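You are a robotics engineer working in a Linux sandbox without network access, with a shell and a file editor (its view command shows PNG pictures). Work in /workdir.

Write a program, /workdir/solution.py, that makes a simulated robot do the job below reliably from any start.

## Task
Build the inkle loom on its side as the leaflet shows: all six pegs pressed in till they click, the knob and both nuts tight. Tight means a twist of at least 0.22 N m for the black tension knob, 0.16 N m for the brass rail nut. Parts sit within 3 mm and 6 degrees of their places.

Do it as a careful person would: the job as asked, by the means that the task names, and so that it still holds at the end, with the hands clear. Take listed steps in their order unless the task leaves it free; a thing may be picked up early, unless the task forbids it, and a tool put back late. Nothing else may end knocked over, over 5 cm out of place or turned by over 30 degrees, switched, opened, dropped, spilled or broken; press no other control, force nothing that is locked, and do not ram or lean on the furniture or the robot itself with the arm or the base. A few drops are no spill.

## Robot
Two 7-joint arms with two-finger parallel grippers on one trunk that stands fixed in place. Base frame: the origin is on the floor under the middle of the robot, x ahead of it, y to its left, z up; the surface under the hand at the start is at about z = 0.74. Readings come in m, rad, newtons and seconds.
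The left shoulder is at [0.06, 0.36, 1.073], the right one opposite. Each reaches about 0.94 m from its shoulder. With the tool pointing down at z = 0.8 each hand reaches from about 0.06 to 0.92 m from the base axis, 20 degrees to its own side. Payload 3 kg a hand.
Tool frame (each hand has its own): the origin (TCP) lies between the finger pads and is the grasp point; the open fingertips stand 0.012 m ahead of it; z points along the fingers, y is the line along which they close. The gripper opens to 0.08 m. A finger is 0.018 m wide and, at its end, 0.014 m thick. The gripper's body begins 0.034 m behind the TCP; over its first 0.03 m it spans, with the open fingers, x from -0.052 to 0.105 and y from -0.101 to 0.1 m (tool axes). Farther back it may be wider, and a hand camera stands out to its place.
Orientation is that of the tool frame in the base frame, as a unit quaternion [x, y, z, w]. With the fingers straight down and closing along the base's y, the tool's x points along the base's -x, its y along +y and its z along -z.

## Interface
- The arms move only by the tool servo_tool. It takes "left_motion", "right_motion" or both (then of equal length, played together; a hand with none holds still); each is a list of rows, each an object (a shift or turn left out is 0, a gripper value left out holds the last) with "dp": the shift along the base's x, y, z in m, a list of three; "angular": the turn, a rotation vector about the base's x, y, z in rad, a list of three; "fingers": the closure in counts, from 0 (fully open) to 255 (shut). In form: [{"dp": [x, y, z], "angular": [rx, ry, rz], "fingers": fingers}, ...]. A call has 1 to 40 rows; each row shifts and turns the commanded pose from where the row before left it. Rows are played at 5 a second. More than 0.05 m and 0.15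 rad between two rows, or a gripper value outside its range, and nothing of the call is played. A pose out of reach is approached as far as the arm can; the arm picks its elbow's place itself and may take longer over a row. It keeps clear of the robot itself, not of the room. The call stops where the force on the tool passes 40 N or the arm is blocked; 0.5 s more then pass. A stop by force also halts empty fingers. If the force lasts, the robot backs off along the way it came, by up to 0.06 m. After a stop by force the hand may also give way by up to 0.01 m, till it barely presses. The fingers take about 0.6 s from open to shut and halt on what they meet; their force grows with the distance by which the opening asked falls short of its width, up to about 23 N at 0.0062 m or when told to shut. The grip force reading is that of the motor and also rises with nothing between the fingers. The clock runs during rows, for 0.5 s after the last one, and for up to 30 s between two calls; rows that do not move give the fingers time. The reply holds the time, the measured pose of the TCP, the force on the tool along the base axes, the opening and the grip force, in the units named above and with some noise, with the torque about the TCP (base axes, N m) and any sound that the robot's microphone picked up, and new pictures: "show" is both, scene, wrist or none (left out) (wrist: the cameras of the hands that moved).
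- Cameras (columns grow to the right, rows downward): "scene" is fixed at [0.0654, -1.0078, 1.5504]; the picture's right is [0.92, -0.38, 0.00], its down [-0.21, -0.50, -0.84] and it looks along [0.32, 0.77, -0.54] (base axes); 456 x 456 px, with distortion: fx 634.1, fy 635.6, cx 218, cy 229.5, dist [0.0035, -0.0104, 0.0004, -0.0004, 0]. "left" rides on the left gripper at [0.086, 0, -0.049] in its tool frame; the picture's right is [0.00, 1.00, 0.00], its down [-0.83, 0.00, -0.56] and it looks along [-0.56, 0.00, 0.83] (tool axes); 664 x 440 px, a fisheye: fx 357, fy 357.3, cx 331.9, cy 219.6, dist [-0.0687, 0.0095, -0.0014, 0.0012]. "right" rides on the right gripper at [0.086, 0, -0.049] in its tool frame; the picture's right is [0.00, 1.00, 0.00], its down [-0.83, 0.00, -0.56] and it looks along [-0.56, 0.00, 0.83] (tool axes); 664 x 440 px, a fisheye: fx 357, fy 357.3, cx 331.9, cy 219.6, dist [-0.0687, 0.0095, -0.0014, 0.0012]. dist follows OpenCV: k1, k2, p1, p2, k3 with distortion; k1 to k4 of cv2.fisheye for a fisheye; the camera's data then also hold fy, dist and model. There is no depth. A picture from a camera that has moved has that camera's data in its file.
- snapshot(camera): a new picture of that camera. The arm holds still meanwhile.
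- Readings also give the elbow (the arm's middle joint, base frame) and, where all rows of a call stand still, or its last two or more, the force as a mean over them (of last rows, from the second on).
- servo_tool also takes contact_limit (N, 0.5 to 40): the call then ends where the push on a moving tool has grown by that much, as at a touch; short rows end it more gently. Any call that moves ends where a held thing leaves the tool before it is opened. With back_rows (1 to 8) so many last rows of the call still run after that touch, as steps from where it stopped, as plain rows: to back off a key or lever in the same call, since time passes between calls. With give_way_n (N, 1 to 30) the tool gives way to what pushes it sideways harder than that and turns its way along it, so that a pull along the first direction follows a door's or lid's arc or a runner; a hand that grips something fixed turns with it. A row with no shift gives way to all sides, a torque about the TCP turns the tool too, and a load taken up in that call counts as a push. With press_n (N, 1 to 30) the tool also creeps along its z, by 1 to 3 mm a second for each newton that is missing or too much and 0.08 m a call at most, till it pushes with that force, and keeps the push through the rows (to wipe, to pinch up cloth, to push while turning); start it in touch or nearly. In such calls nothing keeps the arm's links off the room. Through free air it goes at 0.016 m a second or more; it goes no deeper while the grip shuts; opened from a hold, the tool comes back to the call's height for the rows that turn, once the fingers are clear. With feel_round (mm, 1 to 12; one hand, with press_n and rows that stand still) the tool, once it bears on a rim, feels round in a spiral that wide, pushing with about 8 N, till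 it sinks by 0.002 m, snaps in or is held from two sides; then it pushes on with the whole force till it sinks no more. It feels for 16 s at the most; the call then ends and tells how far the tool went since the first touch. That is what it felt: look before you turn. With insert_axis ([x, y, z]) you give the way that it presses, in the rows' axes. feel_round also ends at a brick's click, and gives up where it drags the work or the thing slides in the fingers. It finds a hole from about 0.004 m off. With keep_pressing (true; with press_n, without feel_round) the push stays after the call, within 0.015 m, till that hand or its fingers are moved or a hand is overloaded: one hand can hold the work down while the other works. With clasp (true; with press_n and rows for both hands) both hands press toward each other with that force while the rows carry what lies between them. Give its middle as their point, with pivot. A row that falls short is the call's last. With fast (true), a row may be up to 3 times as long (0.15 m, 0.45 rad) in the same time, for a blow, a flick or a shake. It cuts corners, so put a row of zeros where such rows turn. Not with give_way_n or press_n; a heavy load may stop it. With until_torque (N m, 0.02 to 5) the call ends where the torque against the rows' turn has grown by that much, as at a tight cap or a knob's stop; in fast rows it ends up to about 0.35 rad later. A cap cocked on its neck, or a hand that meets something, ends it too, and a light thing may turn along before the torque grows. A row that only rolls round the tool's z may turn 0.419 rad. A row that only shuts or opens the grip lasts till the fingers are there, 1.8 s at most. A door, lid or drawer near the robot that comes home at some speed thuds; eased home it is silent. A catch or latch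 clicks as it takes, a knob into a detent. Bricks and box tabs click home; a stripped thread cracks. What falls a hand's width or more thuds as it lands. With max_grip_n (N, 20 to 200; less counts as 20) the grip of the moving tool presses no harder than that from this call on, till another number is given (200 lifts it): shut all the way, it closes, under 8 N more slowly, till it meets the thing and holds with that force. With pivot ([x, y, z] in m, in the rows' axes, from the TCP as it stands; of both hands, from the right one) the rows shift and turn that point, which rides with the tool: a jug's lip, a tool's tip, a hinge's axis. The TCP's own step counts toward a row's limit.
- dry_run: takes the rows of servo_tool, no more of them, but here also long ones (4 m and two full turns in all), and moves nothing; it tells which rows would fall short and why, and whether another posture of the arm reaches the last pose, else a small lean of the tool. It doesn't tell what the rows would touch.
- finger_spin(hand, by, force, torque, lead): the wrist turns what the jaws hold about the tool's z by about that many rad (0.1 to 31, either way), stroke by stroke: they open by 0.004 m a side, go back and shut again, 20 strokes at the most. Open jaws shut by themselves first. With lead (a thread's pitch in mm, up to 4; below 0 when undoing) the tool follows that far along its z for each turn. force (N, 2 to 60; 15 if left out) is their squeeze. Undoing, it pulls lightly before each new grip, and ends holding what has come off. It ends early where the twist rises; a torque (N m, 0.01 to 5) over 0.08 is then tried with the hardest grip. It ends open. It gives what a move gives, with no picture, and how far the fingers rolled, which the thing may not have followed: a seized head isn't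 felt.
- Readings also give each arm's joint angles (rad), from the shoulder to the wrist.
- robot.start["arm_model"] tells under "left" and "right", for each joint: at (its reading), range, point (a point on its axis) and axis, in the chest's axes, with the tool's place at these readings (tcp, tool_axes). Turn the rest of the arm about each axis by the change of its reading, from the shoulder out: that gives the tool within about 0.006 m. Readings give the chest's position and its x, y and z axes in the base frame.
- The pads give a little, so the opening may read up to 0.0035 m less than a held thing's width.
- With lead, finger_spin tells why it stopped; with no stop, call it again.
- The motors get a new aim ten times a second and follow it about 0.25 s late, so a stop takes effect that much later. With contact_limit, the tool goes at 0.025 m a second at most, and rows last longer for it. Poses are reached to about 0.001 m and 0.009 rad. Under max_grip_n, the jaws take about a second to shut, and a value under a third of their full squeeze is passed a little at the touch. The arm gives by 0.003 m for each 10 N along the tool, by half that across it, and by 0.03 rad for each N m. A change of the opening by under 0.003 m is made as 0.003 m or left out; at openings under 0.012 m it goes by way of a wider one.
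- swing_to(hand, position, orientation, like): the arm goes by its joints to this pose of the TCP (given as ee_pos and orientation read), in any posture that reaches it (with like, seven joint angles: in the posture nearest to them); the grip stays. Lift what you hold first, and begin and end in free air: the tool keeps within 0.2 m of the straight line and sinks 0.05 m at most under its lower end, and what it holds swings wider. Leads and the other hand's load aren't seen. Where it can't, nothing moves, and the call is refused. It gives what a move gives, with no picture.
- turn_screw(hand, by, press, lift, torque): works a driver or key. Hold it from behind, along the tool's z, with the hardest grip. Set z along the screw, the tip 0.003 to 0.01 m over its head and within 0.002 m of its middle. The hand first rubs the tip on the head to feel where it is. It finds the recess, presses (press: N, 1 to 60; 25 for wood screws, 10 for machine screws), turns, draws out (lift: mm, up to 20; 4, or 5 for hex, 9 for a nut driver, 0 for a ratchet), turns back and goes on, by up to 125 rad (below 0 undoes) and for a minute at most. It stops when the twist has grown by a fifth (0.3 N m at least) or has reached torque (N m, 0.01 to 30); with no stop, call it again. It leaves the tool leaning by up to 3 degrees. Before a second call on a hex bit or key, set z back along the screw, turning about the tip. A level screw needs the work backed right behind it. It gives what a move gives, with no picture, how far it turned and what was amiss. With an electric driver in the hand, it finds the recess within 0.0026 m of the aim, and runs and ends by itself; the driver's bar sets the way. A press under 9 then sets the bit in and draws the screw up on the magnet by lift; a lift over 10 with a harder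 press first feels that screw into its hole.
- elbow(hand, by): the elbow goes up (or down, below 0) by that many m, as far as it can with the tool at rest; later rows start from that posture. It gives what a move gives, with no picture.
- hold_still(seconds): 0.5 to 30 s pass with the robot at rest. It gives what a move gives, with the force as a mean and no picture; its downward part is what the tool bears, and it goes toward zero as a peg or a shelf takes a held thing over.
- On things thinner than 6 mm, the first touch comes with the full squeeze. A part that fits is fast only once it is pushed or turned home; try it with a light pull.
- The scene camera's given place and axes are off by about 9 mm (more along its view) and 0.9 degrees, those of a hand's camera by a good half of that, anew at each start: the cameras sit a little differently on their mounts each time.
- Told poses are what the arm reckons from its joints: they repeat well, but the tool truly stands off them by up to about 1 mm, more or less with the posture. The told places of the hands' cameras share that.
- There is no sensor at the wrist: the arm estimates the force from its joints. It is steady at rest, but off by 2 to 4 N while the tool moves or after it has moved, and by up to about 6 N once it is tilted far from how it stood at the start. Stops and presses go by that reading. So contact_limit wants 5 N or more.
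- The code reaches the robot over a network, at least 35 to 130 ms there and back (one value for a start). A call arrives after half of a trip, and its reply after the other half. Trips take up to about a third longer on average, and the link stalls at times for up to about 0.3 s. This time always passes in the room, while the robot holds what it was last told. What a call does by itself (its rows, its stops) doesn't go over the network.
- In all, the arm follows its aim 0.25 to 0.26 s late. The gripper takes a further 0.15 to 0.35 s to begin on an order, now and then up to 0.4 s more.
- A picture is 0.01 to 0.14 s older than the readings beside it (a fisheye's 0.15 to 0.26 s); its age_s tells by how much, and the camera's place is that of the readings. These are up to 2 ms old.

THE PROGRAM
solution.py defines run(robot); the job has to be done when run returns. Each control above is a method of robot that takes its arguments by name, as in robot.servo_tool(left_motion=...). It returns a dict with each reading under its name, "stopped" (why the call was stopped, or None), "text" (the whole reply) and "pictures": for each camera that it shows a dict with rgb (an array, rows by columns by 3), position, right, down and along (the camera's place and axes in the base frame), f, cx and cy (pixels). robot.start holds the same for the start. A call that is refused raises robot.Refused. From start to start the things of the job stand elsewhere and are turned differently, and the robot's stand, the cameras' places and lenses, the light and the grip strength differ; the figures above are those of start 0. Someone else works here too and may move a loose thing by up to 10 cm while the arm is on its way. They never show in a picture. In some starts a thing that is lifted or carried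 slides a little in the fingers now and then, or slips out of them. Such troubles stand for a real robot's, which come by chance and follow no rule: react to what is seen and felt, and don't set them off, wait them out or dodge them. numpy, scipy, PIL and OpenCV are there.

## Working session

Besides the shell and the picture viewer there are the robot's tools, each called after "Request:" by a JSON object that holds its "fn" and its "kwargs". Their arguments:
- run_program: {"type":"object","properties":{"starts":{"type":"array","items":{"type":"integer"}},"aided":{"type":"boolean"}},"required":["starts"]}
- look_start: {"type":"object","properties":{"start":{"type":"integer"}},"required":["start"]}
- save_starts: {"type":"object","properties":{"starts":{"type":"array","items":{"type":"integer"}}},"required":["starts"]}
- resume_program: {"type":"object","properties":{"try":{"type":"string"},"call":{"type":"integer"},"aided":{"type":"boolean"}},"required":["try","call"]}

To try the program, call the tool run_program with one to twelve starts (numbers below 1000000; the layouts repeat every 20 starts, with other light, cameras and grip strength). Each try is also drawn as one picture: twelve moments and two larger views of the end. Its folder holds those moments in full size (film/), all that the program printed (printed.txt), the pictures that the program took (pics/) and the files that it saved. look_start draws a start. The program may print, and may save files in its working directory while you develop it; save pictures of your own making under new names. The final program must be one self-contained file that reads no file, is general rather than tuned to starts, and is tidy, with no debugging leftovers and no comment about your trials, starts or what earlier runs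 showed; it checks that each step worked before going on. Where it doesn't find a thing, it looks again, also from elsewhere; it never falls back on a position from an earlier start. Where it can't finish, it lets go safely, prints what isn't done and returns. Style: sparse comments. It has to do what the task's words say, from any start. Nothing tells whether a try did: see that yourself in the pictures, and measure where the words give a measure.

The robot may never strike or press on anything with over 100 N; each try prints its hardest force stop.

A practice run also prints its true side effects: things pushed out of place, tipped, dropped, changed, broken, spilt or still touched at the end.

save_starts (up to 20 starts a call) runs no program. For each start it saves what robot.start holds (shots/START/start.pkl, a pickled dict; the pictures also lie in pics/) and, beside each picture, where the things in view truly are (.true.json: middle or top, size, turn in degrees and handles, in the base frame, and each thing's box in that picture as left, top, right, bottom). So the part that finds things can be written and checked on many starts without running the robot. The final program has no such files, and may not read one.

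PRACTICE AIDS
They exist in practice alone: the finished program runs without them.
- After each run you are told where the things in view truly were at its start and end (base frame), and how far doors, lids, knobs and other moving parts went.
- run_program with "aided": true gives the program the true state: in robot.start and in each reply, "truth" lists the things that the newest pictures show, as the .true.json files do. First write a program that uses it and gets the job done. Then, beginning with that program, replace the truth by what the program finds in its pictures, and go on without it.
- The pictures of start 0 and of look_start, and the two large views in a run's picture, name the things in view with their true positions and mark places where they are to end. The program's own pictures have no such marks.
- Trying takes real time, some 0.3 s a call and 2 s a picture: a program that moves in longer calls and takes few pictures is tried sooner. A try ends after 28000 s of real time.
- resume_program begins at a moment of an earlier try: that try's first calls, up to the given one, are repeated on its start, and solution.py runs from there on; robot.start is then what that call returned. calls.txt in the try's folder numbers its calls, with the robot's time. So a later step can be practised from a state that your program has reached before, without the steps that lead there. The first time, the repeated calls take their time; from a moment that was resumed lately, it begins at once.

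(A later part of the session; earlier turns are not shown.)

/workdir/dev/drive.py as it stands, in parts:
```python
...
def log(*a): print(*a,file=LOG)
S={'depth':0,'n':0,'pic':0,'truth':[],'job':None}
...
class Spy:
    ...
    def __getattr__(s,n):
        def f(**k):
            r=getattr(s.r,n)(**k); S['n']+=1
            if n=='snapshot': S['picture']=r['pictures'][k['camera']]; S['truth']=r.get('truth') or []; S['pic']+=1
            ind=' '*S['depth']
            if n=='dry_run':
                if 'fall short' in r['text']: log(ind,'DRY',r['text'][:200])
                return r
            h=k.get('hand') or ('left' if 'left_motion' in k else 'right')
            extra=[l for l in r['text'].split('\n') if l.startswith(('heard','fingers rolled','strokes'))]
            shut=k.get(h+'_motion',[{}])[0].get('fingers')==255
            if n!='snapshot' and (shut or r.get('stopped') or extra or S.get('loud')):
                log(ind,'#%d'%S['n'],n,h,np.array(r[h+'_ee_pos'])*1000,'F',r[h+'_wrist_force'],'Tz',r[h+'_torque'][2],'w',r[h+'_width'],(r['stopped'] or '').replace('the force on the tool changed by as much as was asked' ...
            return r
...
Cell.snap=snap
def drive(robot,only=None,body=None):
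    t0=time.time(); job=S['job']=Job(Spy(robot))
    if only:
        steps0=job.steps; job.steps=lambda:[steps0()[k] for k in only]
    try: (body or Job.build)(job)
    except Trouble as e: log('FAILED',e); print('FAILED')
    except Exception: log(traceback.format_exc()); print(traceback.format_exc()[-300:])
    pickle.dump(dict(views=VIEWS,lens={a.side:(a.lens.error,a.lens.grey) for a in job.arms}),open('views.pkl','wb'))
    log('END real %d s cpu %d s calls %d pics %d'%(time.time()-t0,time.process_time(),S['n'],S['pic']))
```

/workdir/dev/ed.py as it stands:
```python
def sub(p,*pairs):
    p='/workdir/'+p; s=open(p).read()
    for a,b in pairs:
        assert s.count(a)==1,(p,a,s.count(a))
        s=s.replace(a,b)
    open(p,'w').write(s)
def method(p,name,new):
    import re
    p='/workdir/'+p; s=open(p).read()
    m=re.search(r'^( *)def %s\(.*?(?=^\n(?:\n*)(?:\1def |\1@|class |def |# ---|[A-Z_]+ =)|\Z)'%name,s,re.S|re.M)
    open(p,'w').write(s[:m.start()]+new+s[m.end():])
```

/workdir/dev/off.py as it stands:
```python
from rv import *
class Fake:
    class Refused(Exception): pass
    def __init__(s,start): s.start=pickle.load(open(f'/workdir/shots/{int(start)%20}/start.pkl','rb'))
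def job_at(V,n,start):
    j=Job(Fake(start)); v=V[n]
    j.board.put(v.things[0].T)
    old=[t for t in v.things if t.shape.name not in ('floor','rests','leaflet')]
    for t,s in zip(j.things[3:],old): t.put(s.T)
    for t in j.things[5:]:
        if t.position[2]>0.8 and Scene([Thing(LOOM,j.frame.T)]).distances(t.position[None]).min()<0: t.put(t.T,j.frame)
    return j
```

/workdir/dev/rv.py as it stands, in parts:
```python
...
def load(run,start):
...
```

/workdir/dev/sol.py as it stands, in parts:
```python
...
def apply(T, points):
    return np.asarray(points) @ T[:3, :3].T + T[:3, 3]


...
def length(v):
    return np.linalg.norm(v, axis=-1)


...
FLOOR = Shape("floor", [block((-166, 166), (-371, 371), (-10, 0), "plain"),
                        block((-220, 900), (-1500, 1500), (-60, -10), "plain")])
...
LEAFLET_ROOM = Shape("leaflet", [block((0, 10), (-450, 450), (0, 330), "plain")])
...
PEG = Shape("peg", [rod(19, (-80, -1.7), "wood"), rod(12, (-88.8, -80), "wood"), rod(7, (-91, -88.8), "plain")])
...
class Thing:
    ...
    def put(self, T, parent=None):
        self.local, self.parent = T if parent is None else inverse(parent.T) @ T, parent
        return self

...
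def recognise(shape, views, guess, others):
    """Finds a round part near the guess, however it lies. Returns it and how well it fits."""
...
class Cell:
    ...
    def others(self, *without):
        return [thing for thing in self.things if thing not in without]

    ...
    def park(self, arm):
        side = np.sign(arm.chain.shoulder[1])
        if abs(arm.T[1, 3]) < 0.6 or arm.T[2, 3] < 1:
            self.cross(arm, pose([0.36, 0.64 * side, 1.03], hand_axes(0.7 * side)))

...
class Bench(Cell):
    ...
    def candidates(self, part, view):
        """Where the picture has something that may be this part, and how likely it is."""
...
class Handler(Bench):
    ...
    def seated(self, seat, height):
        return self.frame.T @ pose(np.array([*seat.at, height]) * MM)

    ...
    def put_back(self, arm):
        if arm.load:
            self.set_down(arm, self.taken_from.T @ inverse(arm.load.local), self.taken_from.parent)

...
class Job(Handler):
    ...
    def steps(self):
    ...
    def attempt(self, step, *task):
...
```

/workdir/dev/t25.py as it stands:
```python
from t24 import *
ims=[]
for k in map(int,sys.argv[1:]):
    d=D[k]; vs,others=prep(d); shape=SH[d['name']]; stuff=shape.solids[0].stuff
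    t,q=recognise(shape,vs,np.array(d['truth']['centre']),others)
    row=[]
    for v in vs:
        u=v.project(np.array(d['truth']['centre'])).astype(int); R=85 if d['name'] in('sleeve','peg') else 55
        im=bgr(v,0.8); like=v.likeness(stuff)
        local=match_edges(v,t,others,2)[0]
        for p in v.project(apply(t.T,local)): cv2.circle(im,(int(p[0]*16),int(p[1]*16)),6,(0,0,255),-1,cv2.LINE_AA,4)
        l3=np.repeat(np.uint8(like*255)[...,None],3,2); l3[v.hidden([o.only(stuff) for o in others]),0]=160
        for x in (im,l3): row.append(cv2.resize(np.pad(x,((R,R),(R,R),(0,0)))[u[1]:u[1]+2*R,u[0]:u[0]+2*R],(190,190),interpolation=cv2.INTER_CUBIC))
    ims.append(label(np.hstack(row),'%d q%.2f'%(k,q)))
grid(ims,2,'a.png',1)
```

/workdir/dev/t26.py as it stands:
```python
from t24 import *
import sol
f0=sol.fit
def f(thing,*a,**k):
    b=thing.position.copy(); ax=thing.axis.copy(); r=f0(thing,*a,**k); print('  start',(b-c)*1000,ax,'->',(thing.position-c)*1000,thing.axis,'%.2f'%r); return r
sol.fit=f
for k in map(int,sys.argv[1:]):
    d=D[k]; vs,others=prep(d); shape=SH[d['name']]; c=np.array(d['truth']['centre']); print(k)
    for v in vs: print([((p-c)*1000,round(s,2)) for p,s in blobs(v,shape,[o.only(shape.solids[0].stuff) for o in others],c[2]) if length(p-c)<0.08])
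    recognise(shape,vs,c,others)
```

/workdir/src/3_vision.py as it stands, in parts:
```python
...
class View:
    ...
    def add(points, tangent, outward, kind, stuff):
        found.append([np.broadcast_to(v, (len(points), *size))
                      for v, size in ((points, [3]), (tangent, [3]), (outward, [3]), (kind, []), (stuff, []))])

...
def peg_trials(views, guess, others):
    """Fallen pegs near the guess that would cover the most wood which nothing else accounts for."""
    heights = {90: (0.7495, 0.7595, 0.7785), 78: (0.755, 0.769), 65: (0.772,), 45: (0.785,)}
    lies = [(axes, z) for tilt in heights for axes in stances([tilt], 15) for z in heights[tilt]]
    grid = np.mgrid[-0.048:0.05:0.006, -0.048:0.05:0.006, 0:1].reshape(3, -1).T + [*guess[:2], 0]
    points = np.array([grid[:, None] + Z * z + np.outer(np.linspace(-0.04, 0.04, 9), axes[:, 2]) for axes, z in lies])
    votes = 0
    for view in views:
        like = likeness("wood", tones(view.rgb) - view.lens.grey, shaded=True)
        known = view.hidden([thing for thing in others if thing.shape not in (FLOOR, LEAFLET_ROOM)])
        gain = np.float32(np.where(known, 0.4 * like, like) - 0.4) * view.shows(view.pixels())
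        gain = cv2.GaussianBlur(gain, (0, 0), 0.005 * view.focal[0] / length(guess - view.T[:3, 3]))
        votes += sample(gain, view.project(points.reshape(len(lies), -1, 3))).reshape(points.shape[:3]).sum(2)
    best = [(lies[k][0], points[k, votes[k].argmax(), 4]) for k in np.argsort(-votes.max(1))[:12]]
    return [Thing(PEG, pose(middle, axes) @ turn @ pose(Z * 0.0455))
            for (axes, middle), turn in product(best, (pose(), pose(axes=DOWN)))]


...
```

```bash
cd /workdir/dev; cat > t32.py <<'E'
from off import *
import time
np.set_printoptions(precision=3,suppress=True,linewidth=200)
V=load(37,136); j=job_at(V,25,136); j.leaflet.put(V[25].things[2].T).shape=V[25].things[2].shape; print(j.leaflet.shape.solids)
c=np.array([0.696,-0.152,0.778])
peg=min(j.pegs,key=lambda p:length(p.position-c)); peg.parent=None
for n in (19,23,24,25,26,30,34):
    C=j.candidates(peg,V[n]); print(n,[(p,round(s,2)) for p,s in sorted(C,key=lambda p:-p[1])])
    for p,s in C:
        t0=time.time(); t,q=recognise(PEG,[V[n]],p,j.others(peg)); print('   single',p,round(q,2),(apply(t.T,[0,0,-0.0455])-c)*1000,t.axis,round(time.time()-t0,1))
        if n in(23,24,25): t0=time.time(); t,q=recognise(PEG,[V[23],V[24],V[25]],p,j.others(peg)); print('   three',p,round(q,2),(apply(t.T,[0,0,-0.0455])-c)*1000,t.axis,round(time.time()-t0,1))
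E
python3 t32.py; python3 t26.py 166 14 | cut -c1-110 | awk '$NF>0.2 || NF<3'; python3 t25.py 166 14 32 57
```

```text
[Solid(centre=array([0.   , 0.   , 0.165]), half=array([0.01 , 0.22 , 0.165]), round=False, stuff='plain')]
19 [(array([ 0.828, -0.602,  0.758]), np.float64(0.22)), (array([ 0.745, -0.148,  0.758]), np.float64(0.14)), (array([ 0.703, -0.602,  0.758]), np.float64(0.13)), (array([ 0.663, -0.17 ,  0.758]), np.float64(0.08)), (array([0.371, 0.342, 0.758]), np.float64(0.08)), (array([0.368, 0.284, 0.758]), np.float64(0.06)), (array([ 0.913, -0.603,  0.758]), np.float64(0.05)), (array([ 0.872, -0.602,  0.758]), np.float64(0.04)), (array([ 0.892, -0.602,  0.758]), np.float64(0.04)), (array([ 0.374, -0.521,  0.758]), np.float64(0.01))]
   single [0.368 0.284 0.758] 0.1 [-301.777  389.636    3.095] [-0.513  0.594 -0.619] 0.3
   single [0.371 0.342 0.758] 0.03 [-358.741  515.125  -21.158] [ 0.026 -0.925  0.378] 0.3
   single [ 0.374 -0.521  0.758] 0.25 [-301.637 -320.668  -14.694] [-0.007  1.     0.   ] 0.3
   single [ 0.663 -0.17   0.758] 0.55 [  4.809  -2.878 -10.064] [ 0.962  0.272 -0.   ] 0.3
   single [ 0.703 -0.602  0.758] 0.25 [  41.844 -454.902  -16.743] [ 1.    -0.015 -0.   ] 0.3
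   single [ 0.745 -0.148  0.758] 0.5 [25.336  8.997  4.097] [-0.634  0.15   0.759] 0.4
   single [ 0.828 -0.602  0.758] 0.17 [  84.416 -455.959  -17.758] [-1.    -0.025  0.   ] 0.3
   single [ 0.872 -0.602  0.758] 0.23 [ 130.878 -435.569   -3.697] [0.603 0.654 0.457] 0.3
   single [ 0.892 -0.602  0.758] 0.39 [ 239.207 -432.605   -2.181] [-0.707  0.582  0.402] 0.3
   single [ 0.913 -0.603  0.758] 0.38 [ 236.813 -431.884   -1.659] [-0.741  0.551  0.383] 0.3
23 [(array([ 0.764, -0.171,  0.758]), np.float64(0.27)), (array([ 0.406, -0.5  ,  0.758]), np.float64(0.04))]
   single [ 0.406 -0.5    0.758] 0.45 [-292.905 -299.449  -12.53 ] [ 0.01 -1.    0.  ] 0.3
   three [ 0.406 -0.5    0.758] 0.28 [-298.179 -319.144  -19.29 ] [ 0.084 -0.992  0.096] 0.7
   single [ 0.764 -0.171  0.758] 0.75 [ 57.931 -26.143 -25.217] [ 0.97  -0.094 -0.223] 0.3
   three [ 0.764 -0.171  0.758] 0.25 [16.661 37.636 -9.984] [ 0.641 -0.746  0.183] 1.0
24 [(array([0.405, 0.056, 0.758]), np.float64(0.47)), (array([ 0.746, -0.143,  0.758]), np.float64(0.18)), (array([ 0.663, -0.165,  0.758]), np.float64(0.1))]
   single [0.405 0.056 0.758] 0.24 [-296.001  234.554  -14.328] [ 0.378 -0.803  0.462] 0.3
   three [0.405 0.056 0.758] 0.32 [-308.586  168.717  -44.768] [-0.009  1.     0.   ] 0.9
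   single [ 0.663 -0.165  0.758] 0.43 [ 2.182  0.068 -2.385] [ 0.962  0.272 -0.   ] 0.4
   three [ 0.663 -0.165  0.758] 0.37 [ 1.015  0.376 -0.011] [ 0.963  0.27  -0.   ] 1.0
   single [ 0.746 -0.143  0.758] 0.45 [26.954  9.277  6.108] [-0.667 -0.     0.745] 0.4
   three [ 0.746 -0.143  0.758] 0.37 [ 1.016  0.376 -0.011] [ 0.963  0.27  -0.   ] 1.0
25 [(array([ 0.41 , -0.1  ,  0.758]), np.float64(0.33)), (array([ 0.667, -0.144,  0.758]), np.float64(0.06)), (array([0.404, 0.083, 0.758]), np.float64(0.01))]
   single [ 0.41  -0.1    0.758] 0.22 [-292.973   66.685  -16.755] [ 0.002 -1.     0.   ] 0.4
   three [ 0.41  -0.1    0.758] 0.21 [-307.419  105.957  -29.219] [-0.002  1.     0.   ] 0.9
   single [ 0.667 -0.144  0.758] 0.41 [ 14.271  19.739 -28.067] [-0.97  -0.242 -0.   ] 0.4
   three [ 0.667 -0.144  0.758] 0.37 [ 1.015  0.376 -0.011] [ 0.963  0.27  -0.   ] 1.1
   single [0.404 0.083 0.758] 0.08 [-336.635  191.001  -29.469] [-0.983  0.168 -0.077] 0.3
   three [0.404 0.083 0.758] 0.13 [-310.948  191.005  -32.844] [ 0.395 -0.788  0.472] 0.9
26 [(array([ 0.825, -0.602,  0.758]), np.float64(0.23)), (array([ 0.745, -0.148,  0.758]), np.float64(0.14)), (array([ 0.695, -0.601,  0.758]), np.float64(0.13)), (array([ 0.718, -0.602,  0.758]), np.float64(0.11)), (array([ 0.865, -0.602,  0.758]), np.float64(0.09)), (array([ 0.664, -0.169,  0.758]), np.float64(0.09)), (array([0.372, 0.332, 0.758]), np.float64(0.06)), (array([0.37 , 0.288, 0.758]), np.float64(0.05)), (array([ 0.772, -0.601,  0.758]), np.float64(0.04)), (array([ 0.733, -0.6  ,  0.758]), np.float64(0.04)), (array([0.374, 0.367, 0.758]), np.float64(0.03)), (array([ 0.367, -0.116,  0.758]), np.float64(0.01))]
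   single [ 0.367 -0.116  0.758] 0.28 [-297.638  -10.038   -4.644] [0.155 0.922 0.355] 0.3
   single [0.37  0.288 0.758] 0.36 [-307.821  447.812  -42.167] [ 0.018 -1.    -0.   ] 0.3
   single [0.372 0.332 0.758] 0.34 [-307.636  448.551  -41.647] [ 0.017 -1.    -0.   ] 0.3
   single [0.374 0.367 0.758] 0.08 [-327.508  564.293  -33.195] [-0.49   0.872  0.   ] 0.3
   single [ 0.664 -0.169  0.758] 0.54 [ 16.62   -8.36  -30.214] [-0.973 -0.23   0.   ] 0.3
   single [ 0.695 -0.601  0.758] 0.31 [  19.075 -446.839  -10.991] [ 0.646 -0.628 -0.434] 0.3
   single [ 0.718 -0.602  0.758] 0.25 [  43.941 -455.689  -17.236] [ 1.    -0.006 -0.   ] 0.3
   single [ 0.733 -0.6    0.758] 0.26 [  40.367 -450.047  -13.399] [ 0.991 -0.111 -0.075] 0.3
   single [ 0.772 -0.601  0.758] 0.25 [  41.387 -449.904  -13.282] [-0.816  0.472  0.333] 0.3
   single [ 0.745 -0.148  0.758] 0.5 [25.198  8.779  4.132] [-0.648  0.139  0.749] 0.3
   single [ 0.825 -0.602  0.758] 0.23 [  82.709 -465.44   -36.819] [0.984 0.13  0.121] 0.3
   single [ 0.865 -0.602  0.758] 0.22 [ 122.198 -464.251  -34.957] [0.973 0.187 0.138] 0.3
30 [(array([ 0.756, -0.602,  0.758]), np.float64(0.25)), (array([ 0.752, -0.148,  0.758]), np.float64(0.15)), (array([ 0.613, -0.602,  0.758]), np.float64(0.12)), (array([ 0.649, -0.602,  0.758]), np.float64(0.05)), (array([ 0.802, -0.603,  0.758]), np.float64(0.05)), (array([ 0.638, -0.601,  0.758]), np.float64(0.04))]
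   single [ 0.613 -0.602  0.758] 0.25 [ -41.02  -447.144  -11.443] [-0.921  0.315  0.231] 0.3
   single [ 0.638 -0.601  0.758] 0.24 [ -44.608 -440.105   -6.728] [-0.708  0.575  0.41 ] 0.3
   single [ 0.649 -0.602  0.758] 0.25 [ -40.964 -447.144  -11.451] [-0.92   0.317  0.232] 0.3
   single [ 0.756 -0.602  0.758] 0.23 [  11.845 -466.404  -37.567] [0.981 0.144 0.13 ] 0.3
   single [ 0.802 -0.603  0.758] 0.3 [  65.63  -425.816    2.731] [-1.   -0.03 -0.  ] 0.3
   single [ 0.752 -0.148  0.758] 0.6 [ 37.644  14.841 -26.431] [-0.822  0.469  0.323] 0.3
34 [(array([ 0.666, -0.149,  0.758]), np.float64(0.15)), (array([0.373, 0.182, 0.758]), np.float64(0.04))]
   single [0.373 0.182 0.758] 0.09 [-348.039  285.385  -13.643] [-0.014 -1.     0.   ] 0.3
   single [ 0.666 -0.149  0.758] 0.52 [ -2.76    6.919 -10.74 ] [ 0.882  0.411 -0.231] 0.3
166
[(array([-5.1, -0.4,  0. ]), np.float64(0.68))]
[(array([-13.7,  -5.1,   0. ]), np.float64(0.68))]
  start [ 1.2 -4.7 18.2] [-0.5 -0.5  0.7] -> [ 6.3 -6.4 18.2] [-0.4 -0.6  0.7] 0.23
  start [13.9 -3.9 18.2] [-0.4 -0.6  0.7] -> [12.3 -5.2 22.3] [-0.3 -0.6  0.8] 0.25
  start [31.1 14.3 18.2] [0.7 0.2 0.7] -> [32.3 10.2 14.8] [0.8 0.1 0.6] 0.28
  start [ 46.1  51.9 -46.2] [ 0.4  0.6 -0.7] -> [ 41.7  45.3 -44.4] [ 0.3  0.6 -0.8] 0.22
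  start [-31.1  -2.3 -46.2] [-0.7 -0.2 -0.7] -> [-35.1  -2.1 -41.1] [-0.8 -0.2 -0.6] 0.21
  start [38.2 12.  18.2] [0.7 0.  0.7] -> [36.8  9.7 19.7] [ 0.6 -0.   0.8] 0.29
  start [-26.2  12.  -46.2] [-0.7  0.  -0.7] -> [-22.1  11.4 -48.8] [-0.7  0.  -0.7] 0.28
  start [ 15.7 -13.1  18.2] [-0.2 -0.7  0.7] -> [15.  -4.8 24. ] [-0.2 -0.5  0.8] 0.25
  start [ 32.3  49.1 -46.2] [ 0.2  0.7 -0.7] -> [ 34.2  42.9 -47.3] [ 0.2  0.5 -0.8] 0.22
  start [36.8  9.7 19.7] [ 0.6 -0.   0.8] -> [36.4  9.8 19.3] [ 0.6 -0.   0.8] 0.30
  start [32.3 10.2 14.8] [0.8 0.1 0.6] -> [32.1  9.7 14.9] [0.8 0.1 0.6] 0.30
  start [-22.1  11.4 -48.8] [-0.7  0.  -0.7] -> [-22.   11.7 -48.6] [-0.7  0.  -0.7] 0.29
  start [12.3 -5.2 22.3] [-0.3 -0.6  0.8] -> [13.7 -4.9 23.1] [-0.3 -0.6  0.8] 0.27
  start [15.  -4.8 24. ] [-0.2 -0.5  0.8] -> [16.4 -4.4 25. ] [-0.2 -0.5  0.8] 0.27
  start [ 6.3 -6.4 18.2] [-0.4 -0.6  0.7] -> [ 7.9 -6.3 19.6] [-0.4 -0.6  0.7] 0.24
14
[(array([ 2. , -2.6,  0. ]), np.float64(0.91))]
[(array([-2.4, -0.8,  0. ]), np.float64(0.6))]
  start [ 44.5  22.3 -12.5] [ 0.8  0.5 -0.2] -> [ 46.9  23.5 -11.2] [ 0.9  0.4 -0.2] 0.52
  start [-32.5 -22.3   6.5] [-0.8 -0.5  0.2] -> [-31.6 -16.8   6.9] [-0.9 -0.4  0.2] 0.64
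  start [39.4 22.7  1.5] [0.9 0.5 0. ] -> [38.6 19.3 -9.3] [ 0.9  0.4 -0.2] 0.56
  start [39.4 22.8  1.5] [ 0.9  0.5 -0. ] -> [38.8 19.4 -9.4] [ 0.9  0.4 -0.2] 0.57
  start [-39.4 -22.8   1.5] [-0.9 -0.5  0. ] -> [-41.2 -22.8   6.2] [-0.9 -0.5  0.1] 0.41
  start [-39.4 -22.7   1.5] [-0.9 -0.5 -0. ] -> [-41.2 -22.8   6.3] [-0.9 -0.5  0.1] 0.42
  start [26.5 16.3  1.5] [ 0.8  0.5 -0.2] -> [30.9 15.4 -8. ] [ 0.9  0.4 -0.2] 0.43
  start [-37.  -11.5   6.5] [-0.9 -0.3  0.2] -> [-31.7 -16.6   7. ] [-0.9 -0.4  0.2] 0.64
  start [ 49.   11.5 -12.5] [ 0.9  0.3 -0.2] -> [ 40.4  19.8 -10.3] [ 0.9  0.4 -0.2] 0.53
  start [-50.5 -28.3  20.5] [-0.8 -0.5  0.2] -> [-46.  -24.   11.2] [-0.9 -0.4  0.2] 0.42
  start [32.2 32.2  1.5] [0.7 0.7 0. ] -> [38.9 20.5 -8.6] [ 0.9  0.5 -0.2] 0.50
  start [32.2 32.2  1.5] [ 0.7  0.7 -0. ] -> [39.  20.6 -8.5] [ 0.9  0.5 -0.2] 0.50
  start [-33.4 -22.7  -8.5] [-0.9 -0.5 -0. ] -> [-31.5 -17.1   6.2] [-0.9 -0.5  0.2] 0.59
  start [-32.2 -32.2   1.5] [-0.7 -0.7  0. ] -> [-40.5 -24.4   5.5] [-0.9 -0.5  0.1] 0.40
  start [-33.4 -22.8  -8.5] [-0.9 -0.5  0. ] -> [-31.5 -17.1   6.2] [-0.9 -0.5  0.2] 0.59
  start [-32.2 -32.2   1.5] [-0.7 -0.7 -0. ] -> [-40.5 -24.4   5.6] [-0.9 -0.5  0.1] 0.40
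  start [45.4 22.8 -8.5] [ 0.9  0.5 -0. ] -> [40.9 20.4 -9.8] [ 0.9  0.4 -0.2] 0.55
  start [45.4 22.7 -8.5] [0.9 0.5 0. ] -> [39.8 19.8 -9.7] [ 0.9  0.4 -0.2] 0.58
  start [-59.7 -32.6  33.2] [-0.8 -0.5  0.4] -> [-59.6 -32.4  27.9] [-0.8 -0.4  0.4] 0.28
  start [32.2 26.2 -8.5] [ 0.7  0.7 -0. ] -> [38.9 19.6 -9.4] [ 0.9  0.5 -0.2] 0.58
  start [32.2 26.2 -8.5] [0.7 0.7 0. ] -> [38.9 19.6 -9.5] [ 0.9  0.4 -0.2] 0.57
  start [-32.2 -38.2  -8.5] [-0.7 -0.7 -0. ] -> [-38.5 -29.5   0.1] [-0.8 -0.6  0.1] 0.28
  start [-32.2 -38.2  -8.5] [-0.7 -0.7  0. ] -> [-38.6 -29.5  -0.1] [-0.8 -0.6  0. ] 0.28
  start [-31.6 -16.8   6.9] [-0.9 -0.4  0.2] -> [-31.6 -16.7   6.9] [-0.9 -0.4  0.2] 0.66
  start [-31.7 -16.6   7. ] [-0.9 -0.4  0.2] -> [-31.6 -16.7   6.9] [-0.9 -0.4  0.2] 0.65
  start [-31.5 -17.1   6.2] [-0.9 -0.5  0.2] -> [-31.6 -16.7   6.9] [-0.9 -0.4  0.2] 0.65
  start [-31.5 -17.1   6.2] [-0.9 -0.5  0.2] -> [-31.6 -16.7   6.9] [-0.9 -0.4  0.2] 0.66
  start [39.8 19.8 -9.7] [ 0.9  0.4 -0.2] -> [39.6 19.7 -9.7] [ 0.9  0.4 -0.2] 0.62
  start [38.9 19.6 -9.4] [ 0.9  0.5 -0.2] -> [39.6 19.7 -9.7] [ 0.9  0.4 -0.2] 0.62
  start [-31.6 -16.7   6.9] [-0.9 -0.5  0. ] -> [-30.2 -16.1   5.2] [-0.9 -0.5  0. ] 0.33
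```

View /workdir/dev/a.png

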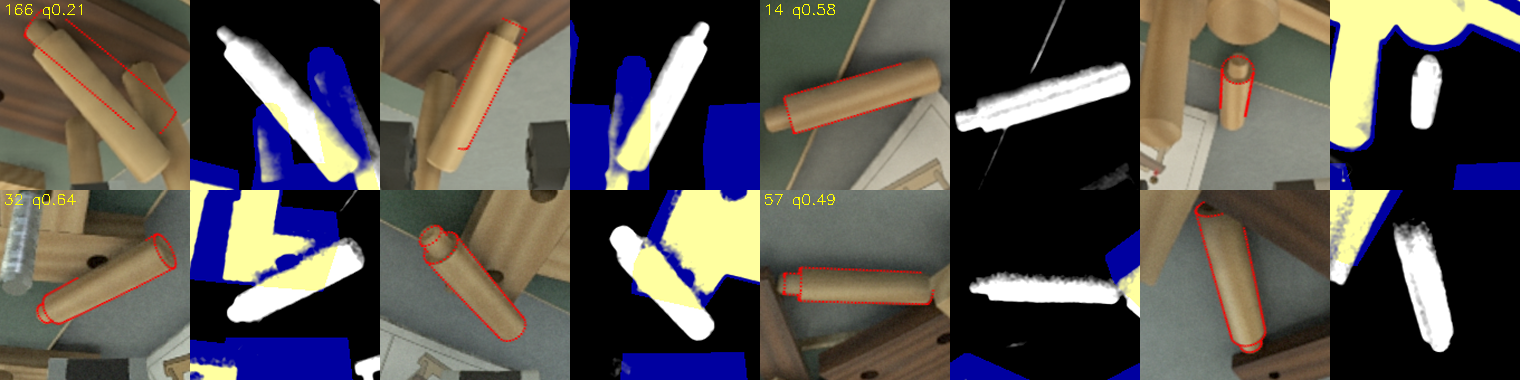

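```bash
cd /workdir/dev; cat > e1.py <<'E'
from ed import *
sub('src/3_vision.py',("65: (0.772,), 45: (0.785,)}","65: (0.774, 0.794), 45: (0.786, 0.804)}"),
("thing.shape not in (FLOOR, LEAFLET_ROOM)]","thing.shape is not FLOOR]"))
sub('dev/drive.py',
("            r=getattr(s.r,n)(**k); S['n']+=1\n","""            key=[x for x in k if x.endswith('_motion')]
            if n=='servo_tool' and S.get('drop') is not None and len(key)==1 and getattr(S['job'],key[0][:-7]).load:
                rows=k[key[0]]; S['drop']-=len(rows)+2
                if S['drop']<0:
                    keep=rows[:max(1,len(rows)+S['drop'])]; S['drop']=None
                    r=s.r.servo_tool(**dict(k,**{key[0]:keep})); s.r.servo_tool(**{key[0]:[{'fingers':40}]}); S['n']+=2
                    log('INJECTED DROP',getattr(S['job'],key[0][:-7]).load.shape.name,np.array(r[key[0][:-7]+'_ee_pos'])*1000,'#%d'%S['n'])
                    k={key[0]:[{'fingers':255}]}
            r=getattr(s.r,n)(**k); S['n']+=1
"""),
("def drive(robot,only=None,body=None):\n    t0=time.time(); job=S['job']=Job(Spy(robot))\n","""def stress(job,chance):
    rng=np.random.RandomState(int(job.robot.start['pictures']['left']['rgb'].sum())%100000); sol.TRIES=4
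    approach0=Job.approach; done=set()
    def approach(self,arm,seat):
        if seat not in done and rng.rand()<chance[arm.load.shape.name]: S['drop']=rng.randint(8,40)
        done.add(seat)
        try: approach0(self,arm,seat)
        finally: S['drop']=None
    Job.approach=approach
    job.attempt(job.survey); job.steps()
    for step,part,seat in job.steps():
        try: job.attempt(step,part,seat); part.put(job.seated(seat,seat.home),job.frame)
        except job.mishaps as e:
            print('GAVE UP',part.shape.name,e); log('GAVE UP',part.shape.name,e)
            for arm in job.arms:
                with suppress(*job.mishaps): job.put_back(arm)
            if part.shape is PEG: break
    for arm in job.arms: job.park(arm)
def drive(robot,only=None,body=None):
    t0=time.time(); job=S['job']=Job(Spy(robot))
"""))
E
python3 e1.py; ../build.sh; python3 t24.py peg; cat > ../solution.py <<'E'
import sys; sys.path.insert(0,'/workdir/dev')
from drive import *
def run(robot): drive(robot,body=lambda job: stress(job,dict(peg=0.25,washer=0.6,sleeve=0.6,knob=0.6,rail=0.6,nut=0.5)))
E
```

```text
54 25:31:45,46 peg q0.24 [ -4.3 -16.6  24.1] tilt 128/90
56 25:9:72,73 peg q0.30 [ 6.7 42.4 25.9] tilt 55/113
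166 29:1014:44,45 peg q0.19 [ 26.9  20.3 -11.3] tilt 36/43
('peg', 90) 11 min 0.48 mean 0.55
```

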